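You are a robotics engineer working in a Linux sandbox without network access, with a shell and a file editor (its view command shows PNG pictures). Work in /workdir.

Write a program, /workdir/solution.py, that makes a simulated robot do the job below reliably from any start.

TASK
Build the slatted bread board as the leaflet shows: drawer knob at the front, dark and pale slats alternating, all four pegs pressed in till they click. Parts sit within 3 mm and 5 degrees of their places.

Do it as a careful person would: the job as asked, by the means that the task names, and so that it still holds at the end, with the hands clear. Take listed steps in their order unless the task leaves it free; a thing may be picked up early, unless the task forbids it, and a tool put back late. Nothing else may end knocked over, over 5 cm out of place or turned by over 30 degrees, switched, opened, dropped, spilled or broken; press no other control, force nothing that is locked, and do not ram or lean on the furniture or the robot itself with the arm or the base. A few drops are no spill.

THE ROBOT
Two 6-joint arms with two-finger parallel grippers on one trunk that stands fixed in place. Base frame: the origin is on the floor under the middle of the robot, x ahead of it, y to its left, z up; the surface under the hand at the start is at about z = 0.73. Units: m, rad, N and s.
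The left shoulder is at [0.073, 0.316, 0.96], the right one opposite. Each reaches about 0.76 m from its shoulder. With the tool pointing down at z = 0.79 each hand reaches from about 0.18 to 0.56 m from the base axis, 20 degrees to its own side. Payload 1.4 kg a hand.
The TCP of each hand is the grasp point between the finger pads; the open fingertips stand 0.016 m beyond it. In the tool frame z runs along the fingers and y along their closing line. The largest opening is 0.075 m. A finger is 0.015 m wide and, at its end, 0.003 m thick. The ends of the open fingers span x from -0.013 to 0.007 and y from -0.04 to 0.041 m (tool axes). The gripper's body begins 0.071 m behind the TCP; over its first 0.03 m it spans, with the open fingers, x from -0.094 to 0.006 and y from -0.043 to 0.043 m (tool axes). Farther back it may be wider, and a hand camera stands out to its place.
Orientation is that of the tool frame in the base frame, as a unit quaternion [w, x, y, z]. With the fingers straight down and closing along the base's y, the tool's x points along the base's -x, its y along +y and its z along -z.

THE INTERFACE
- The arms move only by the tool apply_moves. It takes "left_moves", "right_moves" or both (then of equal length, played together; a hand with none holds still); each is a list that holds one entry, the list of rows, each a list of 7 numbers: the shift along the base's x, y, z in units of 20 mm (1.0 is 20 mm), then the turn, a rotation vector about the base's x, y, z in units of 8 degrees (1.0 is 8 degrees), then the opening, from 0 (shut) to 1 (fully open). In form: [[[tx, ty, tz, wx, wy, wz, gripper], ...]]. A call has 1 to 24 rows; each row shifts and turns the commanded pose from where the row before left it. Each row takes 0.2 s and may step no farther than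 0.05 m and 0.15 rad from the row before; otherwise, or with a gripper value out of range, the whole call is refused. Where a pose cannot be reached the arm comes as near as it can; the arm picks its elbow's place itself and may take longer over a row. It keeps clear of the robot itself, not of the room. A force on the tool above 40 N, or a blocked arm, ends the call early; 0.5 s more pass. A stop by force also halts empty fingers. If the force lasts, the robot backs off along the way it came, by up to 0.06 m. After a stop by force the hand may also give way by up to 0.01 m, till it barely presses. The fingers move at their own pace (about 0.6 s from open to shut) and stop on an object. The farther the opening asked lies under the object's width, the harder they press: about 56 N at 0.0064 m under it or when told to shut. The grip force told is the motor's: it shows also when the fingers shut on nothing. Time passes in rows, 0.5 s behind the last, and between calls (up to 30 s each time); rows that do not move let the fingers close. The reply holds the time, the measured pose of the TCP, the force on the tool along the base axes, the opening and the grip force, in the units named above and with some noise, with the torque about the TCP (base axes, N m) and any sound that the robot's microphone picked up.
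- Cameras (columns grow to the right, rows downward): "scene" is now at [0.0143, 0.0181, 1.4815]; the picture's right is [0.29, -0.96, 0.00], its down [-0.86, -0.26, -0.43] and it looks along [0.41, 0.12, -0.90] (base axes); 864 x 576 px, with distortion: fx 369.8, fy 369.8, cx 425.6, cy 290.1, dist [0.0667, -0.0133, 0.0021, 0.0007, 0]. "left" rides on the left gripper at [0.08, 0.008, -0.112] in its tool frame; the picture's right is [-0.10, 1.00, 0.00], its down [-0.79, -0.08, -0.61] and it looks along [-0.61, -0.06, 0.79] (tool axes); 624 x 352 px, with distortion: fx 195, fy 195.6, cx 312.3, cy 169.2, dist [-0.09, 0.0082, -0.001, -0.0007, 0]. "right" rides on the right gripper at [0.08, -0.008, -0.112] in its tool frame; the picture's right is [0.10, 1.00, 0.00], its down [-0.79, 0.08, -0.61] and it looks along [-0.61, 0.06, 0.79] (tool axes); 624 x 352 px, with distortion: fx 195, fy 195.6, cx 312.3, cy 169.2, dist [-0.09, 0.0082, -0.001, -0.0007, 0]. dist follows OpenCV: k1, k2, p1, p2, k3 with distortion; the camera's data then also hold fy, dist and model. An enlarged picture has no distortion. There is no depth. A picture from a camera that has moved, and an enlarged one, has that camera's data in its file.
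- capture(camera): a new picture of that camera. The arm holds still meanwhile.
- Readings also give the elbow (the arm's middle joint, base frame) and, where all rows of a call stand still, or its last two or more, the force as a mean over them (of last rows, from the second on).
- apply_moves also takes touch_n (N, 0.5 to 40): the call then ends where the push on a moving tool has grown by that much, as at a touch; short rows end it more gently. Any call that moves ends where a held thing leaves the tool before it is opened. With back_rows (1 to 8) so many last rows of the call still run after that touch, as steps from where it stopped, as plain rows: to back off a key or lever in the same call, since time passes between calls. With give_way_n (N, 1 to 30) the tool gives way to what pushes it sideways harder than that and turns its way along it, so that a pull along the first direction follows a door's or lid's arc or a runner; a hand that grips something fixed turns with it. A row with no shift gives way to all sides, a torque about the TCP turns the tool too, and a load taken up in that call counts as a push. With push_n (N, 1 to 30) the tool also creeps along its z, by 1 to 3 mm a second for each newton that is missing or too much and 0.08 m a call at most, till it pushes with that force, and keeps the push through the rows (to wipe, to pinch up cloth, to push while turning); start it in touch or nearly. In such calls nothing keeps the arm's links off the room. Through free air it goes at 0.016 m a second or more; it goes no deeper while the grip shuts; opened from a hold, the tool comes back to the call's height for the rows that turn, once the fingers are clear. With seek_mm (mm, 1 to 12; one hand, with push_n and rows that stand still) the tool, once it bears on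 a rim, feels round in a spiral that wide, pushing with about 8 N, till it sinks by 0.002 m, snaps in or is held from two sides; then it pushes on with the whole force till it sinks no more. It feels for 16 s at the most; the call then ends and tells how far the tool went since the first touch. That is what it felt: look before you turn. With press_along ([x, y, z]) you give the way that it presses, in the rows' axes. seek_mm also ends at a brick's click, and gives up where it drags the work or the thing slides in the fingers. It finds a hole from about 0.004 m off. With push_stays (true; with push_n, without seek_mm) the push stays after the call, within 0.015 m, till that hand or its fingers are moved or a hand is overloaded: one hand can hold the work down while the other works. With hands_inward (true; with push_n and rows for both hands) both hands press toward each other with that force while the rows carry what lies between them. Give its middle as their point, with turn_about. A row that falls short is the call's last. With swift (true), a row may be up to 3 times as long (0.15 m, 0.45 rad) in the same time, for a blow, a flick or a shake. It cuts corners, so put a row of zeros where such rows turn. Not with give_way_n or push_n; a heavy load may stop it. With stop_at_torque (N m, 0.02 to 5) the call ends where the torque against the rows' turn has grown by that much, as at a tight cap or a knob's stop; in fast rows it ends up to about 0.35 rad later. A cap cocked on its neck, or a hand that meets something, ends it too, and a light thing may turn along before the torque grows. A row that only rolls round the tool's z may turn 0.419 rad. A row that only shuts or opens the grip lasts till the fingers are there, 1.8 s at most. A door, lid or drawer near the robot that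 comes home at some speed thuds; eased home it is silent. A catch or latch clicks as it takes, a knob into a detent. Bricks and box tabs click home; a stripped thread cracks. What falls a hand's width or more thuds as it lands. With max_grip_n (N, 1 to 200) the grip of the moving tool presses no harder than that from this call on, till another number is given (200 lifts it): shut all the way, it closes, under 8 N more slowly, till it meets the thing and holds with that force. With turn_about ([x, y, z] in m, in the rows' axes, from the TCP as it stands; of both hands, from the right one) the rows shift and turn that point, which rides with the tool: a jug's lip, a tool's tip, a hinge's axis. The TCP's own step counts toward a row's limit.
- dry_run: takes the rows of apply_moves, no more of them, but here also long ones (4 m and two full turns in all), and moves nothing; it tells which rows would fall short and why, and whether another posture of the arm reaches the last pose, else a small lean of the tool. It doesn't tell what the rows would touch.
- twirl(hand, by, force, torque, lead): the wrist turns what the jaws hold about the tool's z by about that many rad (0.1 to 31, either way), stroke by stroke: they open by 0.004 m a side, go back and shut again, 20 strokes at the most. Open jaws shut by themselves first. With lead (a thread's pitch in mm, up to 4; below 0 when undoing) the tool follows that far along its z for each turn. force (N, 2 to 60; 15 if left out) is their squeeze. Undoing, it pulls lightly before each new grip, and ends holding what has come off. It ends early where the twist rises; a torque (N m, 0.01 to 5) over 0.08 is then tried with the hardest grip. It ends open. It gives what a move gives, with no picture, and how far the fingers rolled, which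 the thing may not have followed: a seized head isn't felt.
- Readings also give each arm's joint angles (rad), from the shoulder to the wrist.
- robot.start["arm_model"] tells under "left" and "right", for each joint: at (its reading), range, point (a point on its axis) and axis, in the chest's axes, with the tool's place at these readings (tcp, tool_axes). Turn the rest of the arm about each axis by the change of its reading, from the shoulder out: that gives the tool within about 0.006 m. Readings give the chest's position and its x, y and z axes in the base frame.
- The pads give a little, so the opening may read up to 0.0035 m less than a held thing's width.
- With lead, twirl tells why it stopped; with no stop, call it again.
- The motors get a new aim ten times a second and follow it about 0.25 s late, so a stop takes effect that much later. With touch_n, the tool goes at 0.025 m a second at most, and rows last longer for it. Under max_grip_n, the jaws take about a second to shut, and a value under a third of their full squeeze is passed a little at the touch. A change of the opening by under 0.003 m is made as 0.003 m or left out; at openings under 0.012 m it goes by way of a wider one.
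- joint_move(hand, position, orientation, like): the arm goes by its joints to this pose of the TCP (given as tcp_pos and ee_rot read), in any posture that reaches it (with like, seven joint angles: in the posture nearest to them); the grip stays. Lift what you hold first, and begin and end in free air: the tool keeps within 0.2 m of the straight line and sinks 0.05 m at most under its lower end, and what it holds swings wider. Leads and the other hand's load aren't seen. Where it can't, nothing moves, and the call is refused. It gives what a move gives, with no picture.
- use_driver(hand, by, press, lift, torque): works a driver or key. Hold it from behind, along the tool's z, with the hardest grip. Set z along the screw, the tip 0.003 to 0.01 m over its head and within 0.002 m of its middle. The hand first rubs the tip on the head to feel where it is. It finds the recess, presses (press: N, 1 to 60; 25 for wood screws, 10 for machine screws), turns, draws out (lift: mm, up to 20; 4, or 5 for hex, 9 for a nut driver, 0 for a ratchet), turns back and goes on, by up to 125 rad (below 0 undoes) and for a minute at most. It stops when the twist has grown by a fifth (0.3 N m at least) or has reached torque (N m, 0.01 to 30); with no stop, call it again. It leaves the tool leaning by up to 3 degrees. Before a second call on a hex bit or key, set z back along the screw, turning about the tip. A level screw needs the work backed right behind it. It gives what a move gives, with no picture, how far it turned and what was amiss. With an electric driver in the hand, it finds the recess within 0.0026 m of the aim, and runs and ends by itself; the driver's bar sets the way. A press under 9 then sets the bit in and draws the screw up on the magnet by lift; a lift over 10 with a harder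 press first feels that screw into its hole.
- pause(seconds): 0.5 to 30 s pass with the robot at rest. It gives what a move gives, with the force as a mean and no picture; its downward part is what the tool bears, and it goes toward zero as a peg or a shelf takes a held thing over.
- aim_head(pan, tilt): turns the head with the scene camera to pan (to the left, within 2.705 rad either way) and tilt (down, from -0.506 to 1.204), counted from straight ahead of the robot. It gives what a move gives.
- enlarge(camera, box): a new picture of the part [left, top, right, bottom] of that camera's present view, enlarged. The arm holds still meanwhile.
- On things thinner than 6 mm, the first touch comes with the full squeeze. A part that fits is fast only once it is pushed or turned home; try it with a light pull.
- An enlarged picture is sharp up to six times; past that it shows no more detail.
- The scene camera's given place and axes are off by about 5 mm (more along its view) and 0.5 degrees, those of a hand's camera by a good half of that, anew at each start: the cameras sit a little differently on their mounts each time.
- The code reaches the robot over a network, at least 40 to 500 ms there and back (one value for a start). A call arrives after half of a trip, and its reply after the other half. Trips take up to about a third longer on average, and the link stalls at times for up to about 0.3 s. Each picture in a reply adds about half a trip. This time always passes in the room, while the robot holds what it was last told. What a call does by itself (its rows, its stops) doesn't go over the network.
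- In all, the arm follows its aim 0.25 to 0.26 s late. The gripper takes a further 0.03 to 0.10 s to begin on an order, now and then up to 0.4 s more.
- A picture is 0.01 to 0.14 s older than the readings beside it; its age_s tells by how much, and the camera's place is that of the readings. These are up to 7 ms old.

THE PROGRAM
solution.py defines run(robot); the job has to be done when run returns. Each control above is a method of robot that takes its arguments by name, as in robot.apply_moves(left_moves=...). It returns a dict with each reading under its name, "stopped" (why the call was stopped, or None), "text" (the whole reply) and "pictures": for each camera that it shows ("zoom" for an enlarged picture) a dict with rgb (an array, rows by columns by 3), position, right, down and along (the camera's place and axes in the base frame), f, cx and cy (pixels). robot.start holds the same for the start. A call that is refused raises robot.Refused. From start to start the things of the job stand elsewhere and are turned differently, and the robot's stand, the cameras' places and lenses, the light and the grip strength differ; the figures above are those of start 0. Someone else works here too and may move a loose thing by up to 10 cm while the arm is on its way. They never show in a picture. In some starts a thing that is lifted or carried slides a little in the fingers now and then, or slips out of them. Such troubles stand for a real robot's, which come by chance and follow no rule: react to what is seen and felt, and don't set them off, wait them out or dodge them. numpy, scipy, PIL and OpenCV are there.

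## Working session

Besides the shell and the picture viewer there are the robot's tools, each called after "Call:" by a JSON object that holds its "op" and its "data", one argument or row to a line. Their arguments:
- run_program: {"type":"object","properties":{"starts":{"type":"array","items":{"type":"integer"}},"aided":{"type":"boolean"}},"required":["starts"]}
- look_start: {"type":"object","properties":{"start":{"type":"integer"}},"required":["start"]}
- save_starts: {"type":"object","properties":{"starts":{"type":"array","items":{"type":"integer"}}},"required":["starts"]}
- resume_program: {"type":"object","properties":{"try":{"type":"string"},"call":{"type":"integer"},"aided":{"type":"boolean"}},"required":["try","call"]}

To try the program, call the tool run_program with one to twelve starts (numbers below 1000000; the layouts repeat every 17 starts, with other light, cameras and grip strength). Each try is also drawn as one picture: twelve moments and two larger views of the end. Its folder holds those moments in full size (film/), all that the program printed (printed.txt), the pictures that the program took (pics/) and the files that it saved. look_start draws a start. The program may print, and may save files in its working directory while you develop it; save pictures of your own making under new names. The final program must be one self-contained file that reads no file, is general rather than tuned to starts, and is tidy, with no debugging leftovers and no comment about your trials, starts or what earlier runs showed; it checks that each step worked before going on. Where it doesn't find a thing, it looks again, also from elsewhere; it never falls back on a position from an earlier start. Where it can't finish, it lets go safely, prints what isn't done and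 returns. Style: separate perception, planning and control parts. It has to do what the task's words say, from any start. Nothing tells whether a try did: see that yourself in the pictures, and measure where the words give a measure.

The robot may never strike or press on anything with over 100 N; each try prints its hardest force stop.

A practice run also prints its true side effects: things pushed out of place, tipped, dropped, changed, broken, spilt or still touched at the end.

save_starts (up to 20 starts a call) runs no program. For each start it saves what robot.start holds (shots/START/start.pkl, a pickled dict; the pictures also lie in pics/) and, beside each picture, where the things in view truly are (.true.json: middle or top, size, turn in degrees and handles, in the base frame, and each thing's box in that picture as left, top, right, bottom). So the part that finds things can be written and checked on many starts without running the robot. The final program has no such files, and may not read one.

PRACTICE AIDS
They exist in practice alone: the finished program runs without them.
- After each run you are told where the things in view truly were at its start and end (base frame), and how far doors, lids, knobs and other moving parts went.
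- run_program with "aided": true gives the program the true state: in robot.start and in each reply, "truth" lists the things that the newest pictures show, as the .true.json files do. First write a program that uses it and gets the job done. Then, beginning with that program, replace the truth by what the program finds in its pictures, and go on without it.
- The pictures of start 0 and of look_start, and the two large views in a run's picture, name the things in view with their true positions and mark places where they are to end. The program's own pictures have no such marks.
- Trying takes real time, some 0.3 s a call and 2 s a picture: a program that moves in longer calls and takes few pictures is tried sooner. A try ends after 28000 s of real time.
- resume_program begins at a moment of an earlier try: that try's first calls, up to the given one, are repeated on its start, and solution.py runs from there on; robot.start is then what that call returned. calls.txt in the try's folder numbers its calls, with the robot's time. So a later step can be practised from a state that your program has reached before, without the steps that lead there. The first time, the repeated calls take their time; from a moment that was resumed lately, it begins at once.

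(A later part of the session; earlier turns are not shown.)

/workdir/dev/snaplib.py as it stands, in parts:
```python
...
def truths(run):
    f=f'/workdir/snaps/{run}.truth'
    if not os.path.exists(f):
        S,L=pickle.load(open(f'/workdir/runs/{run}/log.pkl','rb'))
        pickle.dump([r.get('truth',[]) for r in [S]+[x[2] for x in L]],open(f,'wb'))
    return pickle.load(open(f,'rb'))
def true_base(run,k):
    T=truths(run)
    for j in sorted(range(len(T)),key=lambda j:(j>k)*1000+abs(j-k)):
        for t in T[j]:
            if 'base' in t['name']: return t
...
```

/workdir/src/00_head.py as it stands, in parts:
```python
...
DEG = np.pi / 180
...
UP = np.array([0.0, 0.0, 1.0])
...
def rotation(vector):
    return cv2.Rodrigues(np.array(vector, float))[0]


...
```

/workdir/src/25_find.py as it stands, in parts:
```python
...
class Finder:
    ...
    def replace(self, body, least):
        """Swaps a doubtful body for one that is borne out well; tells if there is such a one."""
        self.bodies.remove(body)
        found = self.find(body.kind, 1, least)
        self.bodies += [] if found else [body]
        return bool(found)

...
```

```bash
cd /workdir/dev; cat t53.py pics.py t61.py; (python3 snap.py 016_start105 > ../tmp/snap105.txt 2>&1 &) ; python3 - <<'EOF'
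import pickle
S,L=pickle.load(open('/workdir/runs/016_start105/log.pkl','rb'))
for k in (34,40,41,42,56,101,102,103,156,157,171):
    n,kw,r=L[k-1]; print(k,n,kw.get('camera'),[(t['centre'],t['yaw'],t['tilt']) for t in r.get('truth',[]) if t['name'] in('notched rail','bread board base')])
EOF
```

```text
# truth of named things relative to the base (base frame: x right, y back)
from lib import *
run,name=sys.argv[1:3]; calls=[]
for a in sys.argv[3:]: calls+=list(range(int(a.split('-')[0]),int(a.split('-')[-1])+1))
S,L=pickle.load(open(f'/workdir/runs/{run}/log.pkl','rb')); B=None
for k,r in enumerate([S]+[x[2] for x in L]):
    for t in r.get('truth',[]):
        if 'base' in t['name']: B=t
    if k in calls:
        yaw=(B['yaw']+90+90)%180-180; R=rotation(UP*yaw*DEG)
        out=[]
        for t in r.get('truth',[]):
            if name in t['name']:
                p=(np.array(t['centre'])-np.r_[B['centre'][:2],0.73])@R*1e3
                if name=='base': p=np.array(t['centre'])*1e3
                if name=='base' or np.abs(p[:2]).max()<float(os.environ.get('R',140)): out.append('(%.0f %.0f %.0f) y%.0f t%d'%(*p,(t['yaw']-(yaw if name!='base' else 0)+90)%180-90,t['tilt']))
        print(k,L[k-1][0][:5],*out,r.get('heard') or '',r.get('stopped') or '')
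# usage: pics.py run out ncols scale call1 call2 ... (nearest picture at or before that call count)
import sys,pickle,cv2,numpy as np
run,out,nc,sc=sys.argv[1],sys.argv[2],int(sys.argv[3]),float(sys.argv[4])
start,L=pickle.load(open(f'/workdir/runs/{run}/log.pkl','rb'))
ims=[]
want=[]
for a in sys.argv[5:]:
    if '-' in a: x,y=map(int,a.split('-')); want+=[k for k in range(x,min(y,len(L))+1) if L[k-1][2].get('pictures')]
    else:
        k=int(a)
        while not L[k-1][2].get('pictures'): k-=1
        want.append(k)
for k in want:
    p=list(L[k-1][2]['pictures'].values())[0]
    im=cv2.resize(p['rgb'][:,:,::-1],None,fx=sc,fy=sc,interpolation=cv2.INTER_AREA if sc<1 else cv2.INTER_CUBIC)
    cv2.putText(im,str(k),(5,20),0,0.7,(0,255,255),2); ims.append(im)
h=max(i.shape[0] for i in ims); w=max(i.shape[1] for i in ims)
ims=[np.pad(i,((0,h-i.shape[0]),(0,w-i.shape[1]),(0,0))) for i in ims]
while len(ims)%nc: ims.append(np.zeros_like(ims[0]))
cv2.imwrite(out,np.vstack([np.hstack(ims[i:i+nc]) for i in range(0,len(ims),nc)]))
from snaplib import *
ims=[]
for a in sys.argv[3:]:
    run,k,*tag=a.split(':'); s=next(snaps(run if '_' in run else sys.argv[1]+'_start'+run,tag[0] if tag else None,[int(k)]))
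    hand=next(h for h in s.hands if s.view.frame is h.camera)
    ims.append(label(wire(s.view,s.table.bodies+hand.bodies,float(sys.argv[2])),a))
cv2.imwrite('../tmp/a.png',grid(ims,2))
34 enlarge right [([0.499, 0.033, 0.741], -92.0, 0), ([0.292, 0.012, 0.789], -164.0, 1), ([0.397, -0.228, 0.755], 91.0, 0)]
40 enlarge scene [([0.499, 0.033, 0.741], -92.0, 0), ([0.424, -0.021, 0.761], 131.0, 0), ([0.397, -0.228, 0.755], 91.0, 0)]
41 enlarge scene [([0.499, 0.033, 0.741], -92.0, 0), ([0.424, -0.021, 0.761], 131.0, 0), ([0.397, -0.228, 0.755], 91.0, 0)]
42 enlarge scene [([0.499, 0.033, 0.741], -92.0, 0), ([0.424, -0.021, 0.761], 131.0, 0), ([0.397, -0.228, 0.755], 91.0, 0)]
56 apply_moves None [([0.499, 0.033, 0.741], -92.0, 0), ([0.368, 0.021, 0.755], 168.0, 18), ([0.422, 0.023, 0.765], 165.0, 2)]
101 enlarge scene [([0.499, 0.033, 0.741], -92.0, 0), ([0.368, 0.021, 0.755], 168.0, 18), ([0.496, -0.055, 0.761], 88.0, 0)]
102 enlarge scene [([0.499, 0.033, 0.741], -92.0, 0), ([0.368, 0.021, 0.755], 168.0, 18), ([0.496, -0.055, 0.761], 88.0, 0)]
103 enlarge scene [([0.499, 0.033, 0.741], -92.0, 0), ([0.368, 0.021, 0.755], 168.0, 18), ([0.496, -0.055, 0.761], 88.0, 0)]
156 enlarge scene [([0.499, 0.033, 0.741], -92.0, 0), ([0.368, 0.021, 0.755], 168.0, 18), ([0.496, -0.055, 0.761], 88.0, 0)]
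157 enlarge scene [([0.499, 0.033, 0.741], -92.0, 0), ([0.368, 0.021, 0.755], 168.0, 18), ([0.496, -0.055, 0.761], 88.0, 0)]
171 apply_moves None [([0.499, 0.033, 0.741], -92.0, 0), ([0.368, 0.021, 0.755], 168.0, 18), ([0.496, -0.055, 0.761], 88.0, 0)]
```

```bash
cd /workdir/dev; python3 pics.py 016_start105 ../tmp/a.png 3 0.55 40 41 55 51 101 102
```

```text
(no output)
```

View /workdir/tmp/a.png

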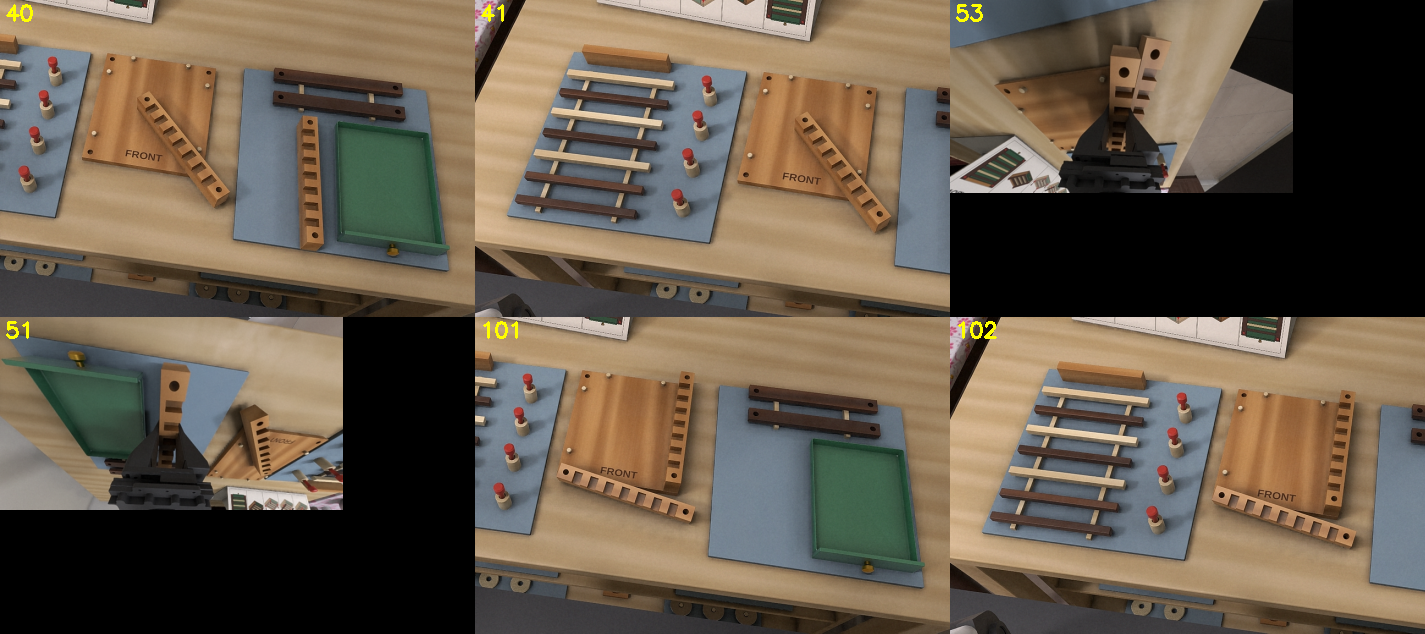

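```bash
cd /workdir/dev; python3 pics.py 016_start105 ../tmp/a.png 3 0.7 77-97 158-172; cd ../runs;  awk '$1>=135 && $1<=175' 016_start103/notes.txt | cut -c1-150; awk '$1>=215 && $1<=300' 016_start112/notes.txt | grep -v " try " | cut -c1-150
```

```text
135 182 second [  0.6 190. ] [-0.2 -0.8  2.4]
135 182 held 0.70 [ 80 147] [ 0.5  0.1 -0.6  0.3 -1.1  0.6]
135 182 slid? 0.69 [ 80 149] [ 1.  -0.  -2.  -0.1 -1.   0.5]
136 184 aimed [ 0.5 -0.1 -0.1  0.3 -0.1 -0.1]
137 189 felt [ 0.3 -5.  17.7  0.2 -5.  21.4]
138 189 held 0.59 [140] [-0.9 -0.4  1.1 -0.8  0.9 -0.3]
138 189 slid? 0.84 [132] [ 3.2 -0.2  2.1 -0.8  2.4 -0.4]
138 189 gate 26.00 [-0.  -4.2 19.8 -0.4 -4.2 18.3 -0.  -3.8 22.8]
141 192 seen base 0.78 0.79 [ 0.9  0.6 -0.  -0.   0.  -0. ]
142 192 second [  0.4 226. ] [ 0.6 -1.3  3.1]
142 192 held 0.48 [56] [ 0.3 -0.   0.3 -0.1  0.5  0.1]
142 192 slid? 0.45 [40] [ 0.4 -0.2 -2.  -0.6  2.7 -0.1]
145 195 aimed [ 3.3 -3.2  3.1  3.8 -3.2  5.9]
146 197 felt [ 3.  -3.2  2.7  3.6 -3.2  5. ]
147 197 held 0.31 [64] [ 1.1 -0.1  0.2 -0.3 -6.   0.3]
147 197 slid? 0.35 [85] [ 0.6 -0.   0.3 -0.7 -2.3  4.1]
147 197 pivoted [ 2.4  0.5 18.5  5.4  1.1  4.6]
150 201 seen base 0.84 0.84 [-0.9 -0.   0.   0.  -0.  -0.1]
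151 201 second [  0.5 100. ] [ 0.1 -0.4  2.5]
151 201 held 0.34 [83 50] [ 2.9 -0.1  0.5  0.2  0.9  0.3]
151 201 slid? 0.87 [120  39] [ 2.8  0.  -0.4 -0.4  9.1 -1.3]
152 204 SETBACK something holds the right hand back
156 209 held 0.84 [119] [-0.  -0.1 -0.1  0.  -0.1  0. ]
159 213 STOP stopped in row 5 (right hand): the force on the tool changed by as much as was asked; the 
166 220 try 0.77
166 220 try 0.78
166 220 board 0.78 [ 0.5 -1.1  0.   0.  -0.   0.5] [ 0.3  0.2 -0. ]
166 220 MOVE drawer right 0.87 0 False w 8.80 p 10.00
168 226 seen drawer 0.90 0.90 [ 0.9  0.4 -0.  -0.   0.   0. ]
170 228 seen drawer 0.91 0.91 [0.6 0.4 0.  0.  0.  0. ]
172 231 shut 8.60 [ 0.1  0.5  0.2  0.2  0.1 -0.1]
174 233 held 0.87 [89] [ 0.5 -0.7 -0.   0.1  0.2  0.2]
216 294 seen base 0.63 0.63 [-0.7  1.1 -0.  -0.   0.  -0.7]
217 294 second [  0.6 278. ] [-1.1 -2.2 -0.4]
217 294 held 0.84 [122 206] [ 1.5 -1.2  0.2  0.5 -0.2 -0.2]
220 297 seen base 0.72 0.72 [-0.6 -0.7 -0.   0.  -0.   0.1]
221 297 second [  0.6 278. ] [-1.6 -1.4  0.3]
221 297 held 0.67 [ 55 208] [-0.1 -0.   0.2  0.4 -0.1  0.1]
221 297 slid? 0.66 [ 56 208] [-0.2 -0.1  0.4  0.4 -0.1  0.1]
224 300 aimed [-0.7  0.  -0.2 -0.6 -0.  -0.1]
225 305 felt [-1.5 -0.5 16.1 -1.8 -0.5 15.9]
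226 305 held 0.90 [115] [-0.9  0.8  0.3 -0.3  0.2  0. ]
226 305 gate 26.00 [-3.9  2.7 14.8 -3.7  2.7 14.8 -3.5  2.4 16.4]
229 308 seen base 0.85 0.85 [ 1.4  0.3 -0.   0.   0.   0.2]
230 308 second [  0.6 389. ] [ 0.9 -0.6 -0.1]
230 308 held 0.55 [ 36 189] [-1.1  0.9  0.3 -0.4  3.2 -0.7]
230 308 slid? 0.58 [ 37 205] [-2.2  1.2  2.4 -0.2  2.6 -0.1]
233 311 aimed [ 0.3  0.   0.3  0.1 -0.   0.6]
234 312 felt [ 0.2 -0.4  1.   0.  -0.5  1.4]
235 312 held 0.93 [94] [ 0.3  0.1  0.   0.  -3.2  0.4]
235 312 gate 4.00 [-0.9 -0.4  0.8 -0.8 -0.3  0.4 -0.7 -0.6  1.2]
239 320 board 0.81 [-0.8 -0.5 -0.  -0.  -0.   0.2] [-0.8  0.4 -0.2]
239 320 check drawer 0.73 [-0.6 -1.4  0.6]
239 320 SETBACK a part isn't in its place
243 320 board 0.87 [-0.3  0.1 -0.  -0.   0.  -0. ] [-0.3  0.1 -0. ]
243 320 SLIDE drawer [-0.5 -1.4  0.  -0.  -0.   0.7]
245 326 seen drawer 0.95 0.95 [0.5 0.9 0.  0.  0.  0.1]
247 328 seen drawer 0.95 0.95 [ 0. -0.  0.  0.  0.  0.]
249 331 shut 8.70 [-0.8 -0.5 -1.2  0.1  0.1  0.1]
249 331 slid [ 0.   0.5 -0.  -0.   0.  -0.8] [-2.5  4.  -1. ] [-10.1  -6.9  -0.4] [-0.8  0.2  1.5]
250 332 slid [ 1.4 -0.4 -0.  -0.  -0.  -0.8] [-0.7  1.8 -1.4] [-4.1 -2.2 -1.4] [ 0.3 -2.4  4.7]
251 332 slid [ 0.5  0.1 -0.  -0.  -0.  -0.1] [ 9.3 -8.7 -3.7] [24.  23.2  0.5] [ 0.3 -1.2  3.8]
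256 340 board 0.80 [ 0.2 -0.2 -0.  -0.   0.   0. ] [ 0.2 -0.2  0. ]
256 340 check drawer 0.72 [ 0.2 -2.4 -0.1]
256 340 SETBACK a part isn't in its place
260 340 board 0.89 [-0.1  0.1 -0.  -0.   0.  -0. ] [-0.1  0.1 -0. ]
260 340 SLIDE drawer [-0.3 -2.4  0.   0.   0.   0. ]
262 348 seen drawer 0.93 0.93 [0.2 0.8 0.  0.  0.  0.1]
264 349 seen drawer 0.91 0.91 [-0.4  0.4  0.   0.  -0.   0. ]
266 352 shut 8.70 [ 0.6  0.1 -0.2  0.3  0.1 -0.2]
266 352 slid [ 0.5  1.2 -0.  -0.  -0.  -0.1] [-7.   5.5  2.3] [-15.8 -17.1  -1.6] [-2.6  0.4  1.2]
267 353 slid [-0.1  1.2 -0.  -0.  -0.   0. ] [-4.5  6.5 -0.2] [-17.4 -12.1  -1.1] [-2.8  2.3  5.1]
268 354 slid [ 0.2  0.8 -0.  -0.  -0.   0. ] [-3.1  6.9 -0.2] [-18.1  -9.2  -0.9] [-1.3 -1.1  6.8]
273 362 board 0.83 [ 0.2 -0.1 -0.  -0.   0.   0. ] [ 0.2 -0.1  0. ]
273 362 check drawer 0.75 [-0.1 -1.5  0.2]
273 362 SETBACK a part isn't in its place
277 362 board 0.90 [-0.1  0.1  0.  -0.   0.   0. ] [-0.1  0.1  0. ]
277 362 SLIDE drawer [-0.3 -2.3  0.   0.   0.   0.1]
279 369 seen drawer 0.95 0.95 [ 0.2  0.9  0.   0.  -0.   0.1]
281 370 seen drawer 0.92 0.93 [ 0.3 -0.   0.   0.  -0.  -0. ]
283 373 shut 8.70 [ 0.7  0.5 -0.4 -0.  -0.2  0. ]
283 373 slid [-0.2  1.4 -0.  -0.  -0.  -0.1] [ 1.1 -6.6 -2.1] [16.   4.5  0.5] [-0.6  0.8  0.2]
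284 374 slid [ 0.   0.4 -0.  -0.  -0.  -0.3] [ 2.4 -5.  -2. ] [12.8  6.5  0.2] [-1.3  0.6 -0.3]
289 382 board 0.82 [ 0.1 -0.1 -0.  -0.   0.   0. ] [ 0.1 -0.1  0. ]
289 382 check drawer 0.75 [ 0.1 -0.3 -0.2]
289 382 MOVE dark slat 7 left 0.65 0 False w 12.00 p 5.00
291 386 seen dark 0.85 0.85 [ 0.2  0.   0.  -0.  -0.   0.1]
293 388 seen dark 0.87 0.87 [-0.1  0.1  0.  -0.  -0.   0. ]
295 390 shut 11.10 [ 0.2  0.1 -1.2 -0.1  0.2  0.1]
297 392 held 0.97 [32] [-0.2 -0.1 -0.2 -0.   0.   0.2]
300 400 seen base 0.92 0.92 [-0.1  0.5  0.   0.  -0.   0. ]
```

View /workdir/tmp/a.png

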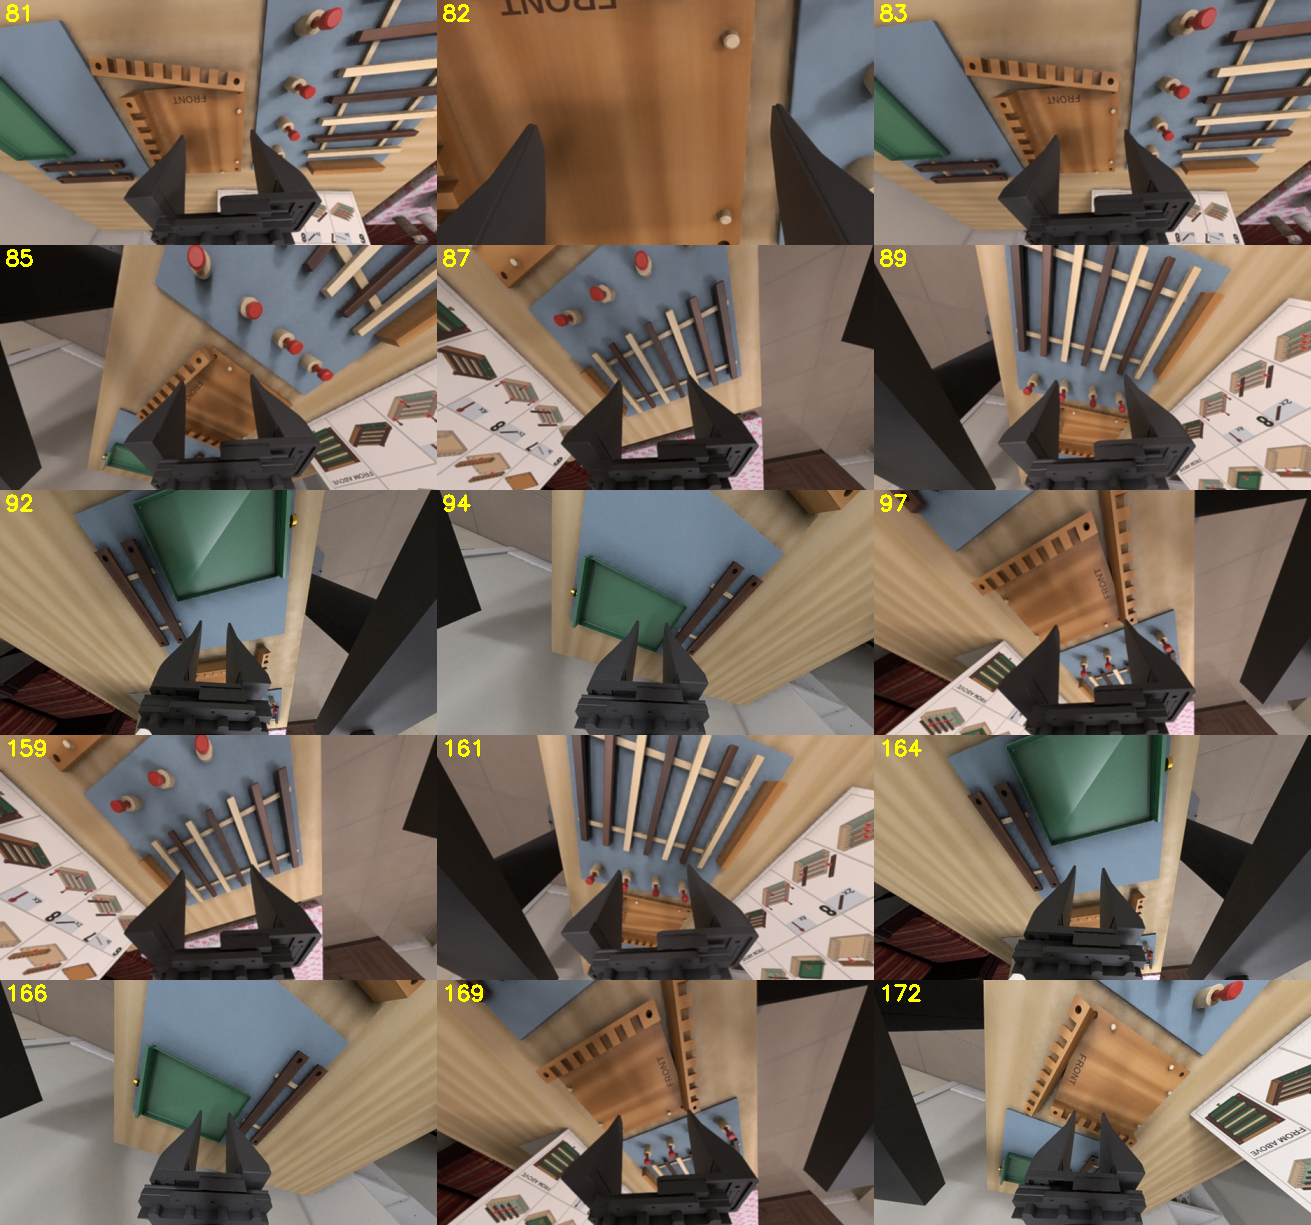

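```bash
cd /workdir/dev; python3 t53.py 016_start103 drawer 134-152; python3 t53.py 016_start103 rail 134 138 147;  echo; python3 t53.py 016_start108 drawer 156-172; awk '$1>=150 && $1<=175' ../runs/016_start108/notes.txt | cut -c1-150; python3 pics.py 016_start103 ../tmp/a.png 3 0.6 134-151
```

```text
134 enlar (-5 -23 85) y-1 t6  
135 enlar (-5 -23 84) y-1 t6  
136 apply (-4 -22 84) y-2 t6  
137 apply (-0 -19 54) y-2 t5  
138 enlar (-0 -19 54) y-2 t5  
139 apply (-0 -18 49) y-1 t7  
140 apply (-0 -17 48) y-2 t7  
141 enlar (-0 -17 48) y-2 t7  
142 enlar (-0 -17 48) y-2 t7  
143 apply (-0 -16 47) y-2 t8  
144 apply (-0 -15 47) y-2 t8  
145 apply (-0 -15 47) y-2 t8  
146 apply (-0 -15 47) y-2 t8  
147 enlar (-0 -15 47) y-2 t8  
148 apply (-2 -21 59) y-2 t2  
149 apply (-12 -26 73) y-3 t1  
150 enlar (-12 -26 73) y-3 t1  
151 enlar (-12 -26 73) y-3 t1  
152 apply (-7 -27 70) y-1 t6  
134 enlar (89 0 31) y-1 t0 (-88 -0 31) y0 t0 (1 102 31) y0 t0  
138 enlar (89 0 31) y-1 t0 (-88 -0 31) y-1 t0 (1 103 31) y-1 t2  
147 enlar (88 0 31) y-1 t0 (-88 1 31) y-1 t1 (1 106 32) y0 t13  

156 enlar (-6 -25 84) y-1 t6  
157 enlar (-6 -25 84) y-1 t6  
158 apply (-6 -24 84) y-2 t6  
159 apply (-7 -25 83) y-2 t6  
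160 apply (-3 -23 55) y-1 t9  
161 enlar (-3 -23 55) y-1 t9  
162 apply (-5 -22 88) y-1 t9  
163 apply (-10 -22 93) y-1 t5  
164 enlar (-10 -22 93) y-1 t5  
165 enlar (-10 -22 92) y-1 t5  
166 apply (-4 -26 78) y0 t5  
167 apply (-3 -25 79) y0 t5  
168 enlar (-4 -25 79) y0 t5  
169 enlar (-4 -25 79) y0 t5  
170 apply (-6 -24 79) y0 t5  
171 apply (-5 -25 79) y0 t5  
172 apply (-3 -24 48) y0 t1  
150 211 held 0.76 [142] [-4.9 -1.   0.4  0.  -0.5  0.1]
152 215 seen base 0.64 0.64 [-0.2  0.7 -0.  -0.  -0.  -0.3]
153 215 second [  0.6 246. ] [-0.2 -0.7  3.1]
153 215 held 0.56 [142 185] [-0.6  0.2  1.   0.8 -0.7  0.5]
153 215 slid? 0.61 [139 242] [ 4.4  0.5  3.   1.   0.9 -0. ]
156 219 look? 0.49 206 [-2.2 -0.6 -0.3 -0.2  0.2  0. ]
156 219 look? 0.58 248 [-0.4 -1.9 -1.3 -0.4 -0.5  1.2]
156 219 seen base 0.67 0.67 [-0.7 -0.9 -0.   0.  -0.   0.1]
157 219 second [  0.6 271. ] [-0.9 -0.   2.9]
157 219 held 0.53 [ 81 211] [ 0.3  0.2 -0.2  0.1 -1.   0.6]
157 219 slid? 0.52 [ 82 202] [ 0.3  0.1 -0.2  0.2 -1.2  0.7]
159 222 aimed [ 0.3 -0.2  0.   0.1 -0.2 -0.3]
160 226 felt [-1.6 -2.1 16.7 -2.7 -2.1 17.8]
161 226 held 0.82 [78] [-0.2  0.1 -0.1  0.  -9.4 -0.3]
161 226 pivoted [-1.9 -0.3 33.8 -3.3  1.4 10.9]
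164 231 seen base 0.72 0.72 [ 1.4  0.7 -0.  -0.   0.  -0.2]
165 231 second [  0.6 105. ] [ 1.4 -0.3 -0.6]
165 231 held 0.70 [ 84 115] [ 4.5 -0.2 -0.1  0.1  0.2 -0.6]
168 234 seen base 0.76 0.76 [-0.3 -0.2  0.  -0.  -0.   0. ]
169 234 second [  0.6 135. ] [ 0.7 -0.4  1.1]
169 234 held 0.57 [ 52 129] [-0.6  0.   0.4  0.2  0.2 -0.3]
169 234 slid? 0.63 [ 60 127] [-1.2  0.2  2.1  0.6 -0.1 -0.1]
171 237 aimed [-0.2 -0.1  0.5  0.2 -0.2  0.5]
172 242 felt [-1.6 -1.9 15.9 -2.2 -1.9 16.3]
173 242 held 0.88 [69] [ 0.6  0.   0.2 -0.1 -0.4  0.2]
173 242 gate 26.30 [-3.6  0.8 15.6 -3.3  0.8 15.5 -3.2  0.4 16.8]
```

View /workdir/tmp/a.png

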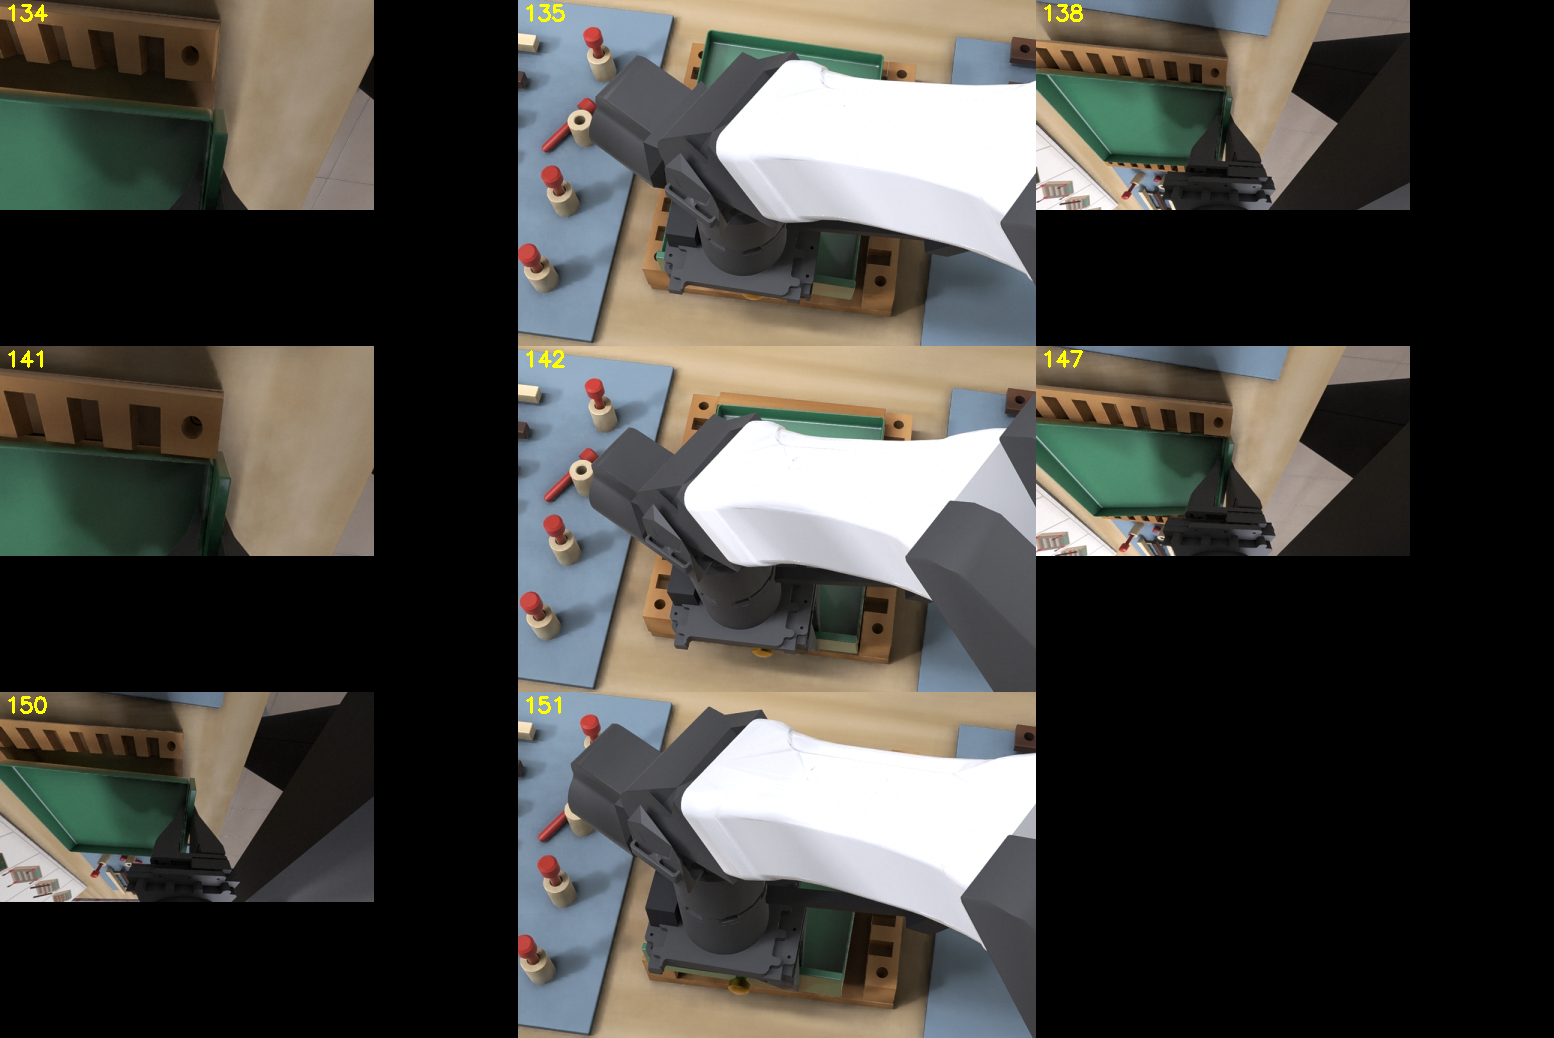

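```bash
cd /workdir/dev; cat > t101.py <<'EOF'
import glob,sys,pickle,numpy as np,os
from snaplib import truths,true_base,rotation,UP,DEG
for f in sorted(glob.glob('/workdir/runs/%s_*/notes.txt'%sys.argv[1])):
    run=f.split('/')[-2]
    if not os.path.exists(f.replace('notes.txt','log.pkl')): continue
    on=False; out=[]
    for l in open(f):
        w=l.replace('[',' ').replace(']',' ').split()
        if len(w)<3: continue
        if w[2]=='MOVE': on=w[3]==sys.argv[2]; 
        if on and w[2]=='MOVE': out.append('\n   p%s'%w[-1])
        if on and w[2]=='held': out.append('%s(%s %s r%s p%s y%s)'%(w[3][1:],w[-6],w[-4],w[-3],w[-2],w[-1]))
        if on and w[2] in('aimed','felt'):
            k=int(w[0]); B=true_base(run,k); yaw=(B['yaw']+180)%180-180; R=rotation(UP*yaw*DEG)
            for t in truths(run)[k]:
                if sys.argv[2] in t['name']:
                    p=(np.array(t['centre'])-np.r_[B['centre'][:2],0.73])@R*1e3
                    out.append('<%s %.0f %.0f %.0f y%.0f t%d>'%(w[2][0],*p,(t['yaw']-yaw+90)%180-90,t['tilt']))
    print(run[-3:],*out)
EOF
python3 t101.py 016 drawer; cat ../tmp/snap105.txt
```

```text
102 
   p20.00 .87(-1.7 0.1 r-0.2 p0.2 y-0.3) .66(0. 1.3 r1.1 p-0.4 y0.4) .71(0.7 2.3 r0.7 p1.1 y0.) <a -2 -25 81 y0 t7> <f -2 -22 49 y0 t2> .80(-0.5 0.2 r-0.5 p-0.3 y-0.2) .70(-0.2 -0.4 r-0.3 p0.5 y-0.2) <a -1 -20 33 y0 t1> <f -1 -20 33 y0 t1> .92(-0.4 0.1 r-0.3 p-1.1 y-0.2)
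103 
   p0.00 .74(-2.6 0.9 r0.4 p-0.3 y0.2) .67(-0.6 1.1 r0.7 p-0.5 y0.4) .70(0.5 -0.6 r0.3 p-1.1 y0.6) <a -4 -22 84 y-2 t6> <f -0 -19 54 y-2 t5> .59(-0.9 1.1 r-0.8 p0.9 y-0.3) .48(0.3 0.3 r-0.1 p0.5 y0.1) <a -0 -15 47 y-2 t8> <f -0 -15 47 y-2 t8> .31(1.1 0.2 r-0.3 p-6. y0.3) .34(2.9 0.5 r0.2 p0.9 y0.3) .84(-0. -0.1 r0. p-0.1 y0.) 
   p10.00 .87(0.5 -0. r0.1 p0.2 y0.2) .71(1.4 1.7 r0.7 p0.1 y-0.3) .62(0.5 0.7 r0.5 p-0.1 y-0.1) <a -0 -22 84 y-1 t7> <f -1 -20 48 y0 t1> .94(-0.7 0. r-0.3 p0.2 y-0.1) .55(-0.9 -0.2 r-0.1 p1.8 y-0.2) <a 2 -19 33 y0 t2> <f 2 -19 33 y0 t2> .91(-0.4 0. r-0.2 p-1.8 y0.1)
105 
   p5.00 .82(0.1 -0.3 r-0.2 p0.1 y-0.2) .79(-0.5 1.4 r0.8 p-0. y0.4) .81(0.2 0.3 r0.5 p0.1 y0.) <a -2 -24 83 y0 t7> <f -1 -21 50 y0 t1> .91(-0.3 0.3 r-0.4 p-0.2 y-0.1) .59(-0.9 0.1 r-0.4 p1.9 y-0.3) <a -0 -20 35 y1 t2> <f -0 -20 34 y1 t2> .96(0.2 0.1 r-0.1 p-2.2 y0.1)
108 
   p0.00 .76(-4.9 0.4 r0. p-0.5 y0.1) .56(-0.6 1. r0.8 p-0.7 y0.5) .53(0.3 -0.2 r0.1 p-1. y0.6) <a -7 -25 83 y-2 t6> <f -3 -23 55 y-1 t9> .82(-0.2 -0.1 r0. p-9.4 y-0.3) .70(4.5 -0.1 r0.1 p0.2 y-0.6) .57(-0.6 0.4 r0.2 p0.2 y-0.3) <a -5 -25 79 y0 t5> <f -3 -24 48 y0 t1> .88(0.6 0.2 r-0.1 p-0.4 y0.2) .44(0. 0.2 r-0. p-0.1 y-0.1) <a -2 -21 33 y0 t1> <f -2 -21 32 y0 t1> .97(0.8 0.2 r-0.1 p-0.3 y0.3)
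109 
   p15.00 .87(-0.2 -0.2 r0.1 p0.1 y-0.6) .58(-1.3 1.2 r0.5 p0.3 y0.3) .51(0.2 0.7 r0.5 p0.6 y-0.3) <a -3 -23 70 y0 t5> <f -1 -20 46 y0 t1> .95(0.3 -0. r-0.1 p-0.9 y0.1) .61(-0.3 0.1 r0.2 p0. y0.2) <a -2 -20 33 y0 t1> <f -2 -20 32 y0 t0> .96(-0.1 -0. r-0.1 p-0.4 y-0.)
110 
   p10.00 .84(1.9 -0.2 r-0.4 p0.4 y-0.3) .62(-1.3 1.7 r0.8 p-0.1 y0.4) .55(0.1 -0.5 r0.6 p-0.2 y0.) <a -3 -24 77 y-1 t5> <f -3 -23 49 y-1 t1> .99(0.4 0.5 r-0.5 p0. y0.1) .54(-0.2 0.8 r-0.2 p2.2 y-0.1) <a 0 -20 34 y0 t2> <f 0 -20 33 y0 t2> .98(-0.1 0.1 r-0.1 p-2.3 y0.1)
111 
   p5.00 .81(1. -0.2 r-0.4 p0.1 y-0.4) .63(-0.9 2.3 r1. p0.1 y0.3) .59(0.2 -0.4 r0.5 p-0.1 y-0.1) <a -2 -26 83 y0 t7> <f -2 -24 47 y0 t1> .92(-0.3 0.3 r-0.6 p-0. y0.3) .54(-0.6 0.3 r-0.3 p1.2 y0.) <a -1 -22 32 y0 t1> <f -0 -22 32 y0 t1> .98(0.5 0.2 r-0.1 p-1.3 y0.1)
114 
   p10.00 .87(-1. -0.5 r0.1 p0.1 y-0.3) .66(-0.4 1.5 r0.8 p-0.1 y0.) .65(0.7 -0. r0.6 p-0.1 y-0.1) <a -1 -22 84 y0 t7> <f -1 -18 49 y0 t1> .95(-0.3 0.4 r-0.5 p0.1 y-0.) .47(-0.1 0.2 r-0.1 p1.7 y-0.4) <a -0 -17 34 y0 t1> <f -0 -17 33 y0 t1> .99(0.3 0.4 r-0.3 p-1.4 y0.1)
115 
   p10.00 .81(-0.8 0.2 r0.3 p-0.3 y0.4) .81(-0.2 0. r0.1 p-0.1 y0.2) .73(0.4 0.1 r0.4 p-0.2 y-0.1) <a -4 -24 84 y-1 t6> <f -2 -23 47 y-1 t2> .95(2.5 0.4 r-0.3 p0.7 y-0.2) .38(0. 0.2 r-0.1 p0.2 y-0.1) <a -2 -20 33 y-1 t1> <f -2 -20 32 y-1 t1> .95(0.5 0.3 r-0.2 p0.2 y0.1)
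116 
   p15.00 .86(-0.9 0.4 r0. p-0.2 y-0.3) .68(0.8 1.4 r0.9 p-0.3 y0.2) .67(0.8 1.3 r0.5 p0.7 y-0.1) <a -4 -23 81 y0 t7> <f -2 -21 48 y-1 t2> .90(-0.9 0.3 r-0.7 p-0.4 y-0.1) .69(-0.9 -0.7 r-0.5 p1.2 y-0.1) <a -2 -18 33 y0 t1> <f -2 -18 32 y0 t1> .96(-0.7 -0. r-0.2 p-1.1 y0.1)
118 
   p15.00 .87(0.1 -0.1 r0. p0.3 y-0.5) .62(-0.3 0.6 r0.5 p-0.2 y0.4) .59(0.5 0.4 r0.7 p0.2 y-0.) <a -2 -24 83 y0 t6> <f -1 -22 48 y0 t1> .92(-1.2 0.1 r-0.6 p-0.3 y0.2) .54(-0.6 -0.2 r-0.2 p1.2 y-0.3) <a -0 -21 33 y1 t1> <f -0 -21 32 y1 t1> .96(-0.1 0.5 r-0.3 p-1.5 y0.1)
```

```bash
cd /workdir/runs; awk '$1>=398 && $1<=450' 016_start108/notes.txt | grep -v " try \| second " | cut -c1-150; echo; awk '$1>=400 && $1<=425' 016_start116/notes.txt | grep -v " try \| second " | cut -c1-150; echo; awk '$1>=258 && $1<=285' 016_start118/notes.txt | grep -v " try \| second " | cut -c1-150; cd ../dev; python3 t53.py 016_start118 "dark" 205 225 240 250 262 264 | cut -c1-200
```

```text
399 593 held 0.86 [50] [-0.1  0.1 -0.1 -0.   0.2 -0.2]
403 598 MOVE left keeper right 2.82 0 False w 24.00 p 20.00
405 600 seen keeper 0.92 0.92 [-0.5  0.4 -0.  -0.  -0.   0.1]
407 603 seen keeper 0.96 0.96 [ 0.1 -0.  -0.  -0.  -0.  -0.1]
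409 605 shut 22.60 [-0.7 -0.2 -0.1 -0.  -0.1 -0. ]
410 607 STOP stopped in row 6 (right hand): the held thing left the tool; the commanded pose is now the
410 607 SETBACK the keeper slipped out of the fingers
417 613 board 0.93 [ 0.1  0.2  0.   0.  -0.  -0. ] [-0.3  0.1  0.1]
417 613 check drawer 0.75 [ 0.4  0.  -0.1]
417 613 check keeper 0.94 [-0.1  1.5  0.1]
417 613 MOVE left keeper right 3.01 0 False w 24.00 p 20.00
419 619 seen keeper 0.30 0.30 [ 1.7 -0.5  0.   0.   0.   0.1]
419 619 SETBACK the keeper isn't where it was
426 626 board 0.93 [ 0.  0.  0.  0. -0. -0.] [ 0.  0. -0.]
426 626 check drawer 0.75 [ 0.4  0.  -0.1]
426 626 check keeper 0.94 [-0.  0. -0.]
426 626 found keeper [ 404.7 -161.2  742.5] 75.14 [-0.   0.  57.3]
426 626 MOVE left keeper right 3.53 0 False w 24.00 p 25.00
428 633 seen keeper 0.94 0.94 [-0.2 -0.2 -0.  -0.   0.  -0.1]
430 635 seen keeper 0.96 0.96 [-0.3  0.  -0.  -0.   0.  -0.1]
432 638 shut 22.60 [ 0.8  0.6  0.1 -0.1  0.2 -0.2]
434 640 held 0.95 [76] [ 0.1 -0.2 -0.8 -0.2 -0.2 -0.2]
436 644 seen base 0.89 0.89 [ 0.3  0.1 -0.  -0.  -0.  -0. ]
437 644 held 0.90 [77 10] [-0.   0.  -0.1  0.  -0.  -0. ]
439 648 seen base 0.88 0.88 [ 0.3  0.1  0.   0.  -0.   0. ]
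440 648 held 0.84 [75 11] [ 0.  -0.1  0.1 -0.  -0.   0. ]
443 652 aimed [0.6 0.6 0.6 0.6 0.4 0.2]
444 653 felt [0.1 0.5 2.3 0.  0.4 2.4]
445 653 gate 7.00 [-0.1  0.8  2.6 -0.1  0.7  2.6 -0.1  0.8  2.6]
449 661 board 0.89 [-0.5 -0.2 -0.   0.   0.  -0. ] [ 0.1 -0.1 -0. ]
449 661 check drawer 0.65 [ 0.6  0.1 -0.2]
449 661 check keeper 0.98 [ 0.   0.1 -0. ]
449 661 check keeper 0.98 [0.6 0.4 0.3]
449 661 MOVE back right peg left 2.28 0 False w 16.00 p 35.00

401 699 shut 23.00 [ 0.6  0.5 -0.3 -0.2  0.3  0.1]
402 701 STOP stopped in row 6 (left hand): the held thing left the tool; the commanded pose is now the 
402 701 SETBACK the keeper slipped out of the fingers
409 708 board 0.90 [0.3 0.5 0.  0.  0.  0. ] [-0.3  0.1  0. ]
409 708 check drawer 0.80 [ 0.6  0.3 -0. ]
409 708 check keeper 0.93 [-2.  -0.4  0.1]
409 708 MOVE left keeper left 0.73 0 False w 24.00 p 0.00
411 716 seen keeper 0.28 0.32 [-4.8 -0.3 -0.  -0.   0.  -2.1]
411 716 SETBACK the keeper isn't where it was
418 725 board 0.90 [0. 0. 0. 0. 0. 0.] [0. 0. 0.]
418 725 check drawer 0.80 [ 0.8  0.4 -0.1]
418 725 check keeper 0.86 [-0. -0.  0.]
418 725 found keeper [334.6 -79.9 742.5] 90.40 [ 0.  -0.  57.3]
418 725 MOVE left keeper left 1.04 0 False w 24.00 p 10.00
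420 734 seen keeper 0.95 0.95 [-0.6 -0.2  0.   0.  -0.  -0.2]
422 737 seen keeper 0.95 0.95 [ 0.1 -0.2 -0.   0.   0.   0. ]
424 740 shut 23.00 [-0.2  0.8  0.2 -0.1 -0.1 -0. ]

259 409 felt [ 3.  -1.4 -0.7  1.5 -1.5 -0.7]
260 409 held 1.00 [22] [-0.   0.2  0.  -0.   0.4 -0.1]
260 409 gate 2.30 [-0.6 -1.2 -0.3 -0.4 -1.2  0.1 -0.5 -1.2  0.1]
264 417 board 0.77 [ 0.3 -0.3  0.   0.   0.  -0.4] [ 0.   0.2 -0.2]
264 417 check drawer 0.72 [ 0.  -0.1  0.2]
264 417 check dark 0.98 [ 2.5 -0.5  1.6]
264 417 check dark 0.97 [-0.2  0.9 -0.1]
264 417 check dark 0.99 [-0.2  0.7 -0.1]
264 417 check dark 0.98 [0.4 0.2 0.1]
264 417 SETBACK a part isn't in its place
268 417 board 0.91 [-0.1  0.   0.   0.   0.   0. ] [-0.1  0.   0. ]
268 417 check drawer 0.78 [ 0.2 -0.1  0.1]
268 417 MOVE dark slat 7 left 12.05 0 False w 12.00 p 0.00
270 430 seen dark 0.92 0.92 [-3.1  0.6  5.6 -4.2 -2.8 -2.6]
272 432 seen dark 0.65 0.65 [ 0.5  0.6 -0.6  0.  -0.1  0. ]
275 436 shut 11.00 [ 0.1  0.1 -0.6 -0.1 -0.2  0. ]
277 438 held 0.92 [26] [ 0.7 -0.1  0.   0.  -0.1 -0.1]
279 441 seen base 0.86 0.87 [ 0.1 -0.1 -0.   0.   0.  -0.1]
280 441 held 0.69 [25 36] [-0.2 -0.  -0.1  0.1 -0.   0.3]
280 441 slid? 0.67 [26 29] [-0.4 -0.2 -2.9  1.5 -1.3  0.3]
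282 443 seen base 0.87 0.87 [-0. -0. -0. -0. -0.  0.]
283 443 held 0.79 [33 19] [-0.3  0.  -0.2  0.  -0.1 -0.1]
205 apply (-1 75 49) y-1 t4 (0 25 42) y0 t0  
225 enlar (-1 75 49) y-1 t4 (-1 25 42) y0 t0 (0 -32 78) y1 t26  
240 apply (-1 75 49) y0 t4 (-1 25 42) y0 t0 (1 -27 42) y0 t0  
250 enlar (-1 75 49) y0 t4 (-1 25 42) y0 t0 (1 -27 42) y0 t0 (1 -75 77) y1 t27  
262 apply (-1 76 49) y-1 t4 (-1 26 42) y0 t0 (1 -26 42) y0 t0 (1 -79 42) y0 t0  
264 enlar (-1 76 49) y-1 t4 (-1 26 42) y0 t0 (1 -26 42) y0 t0 (1 -79 42) y0 t0  
```

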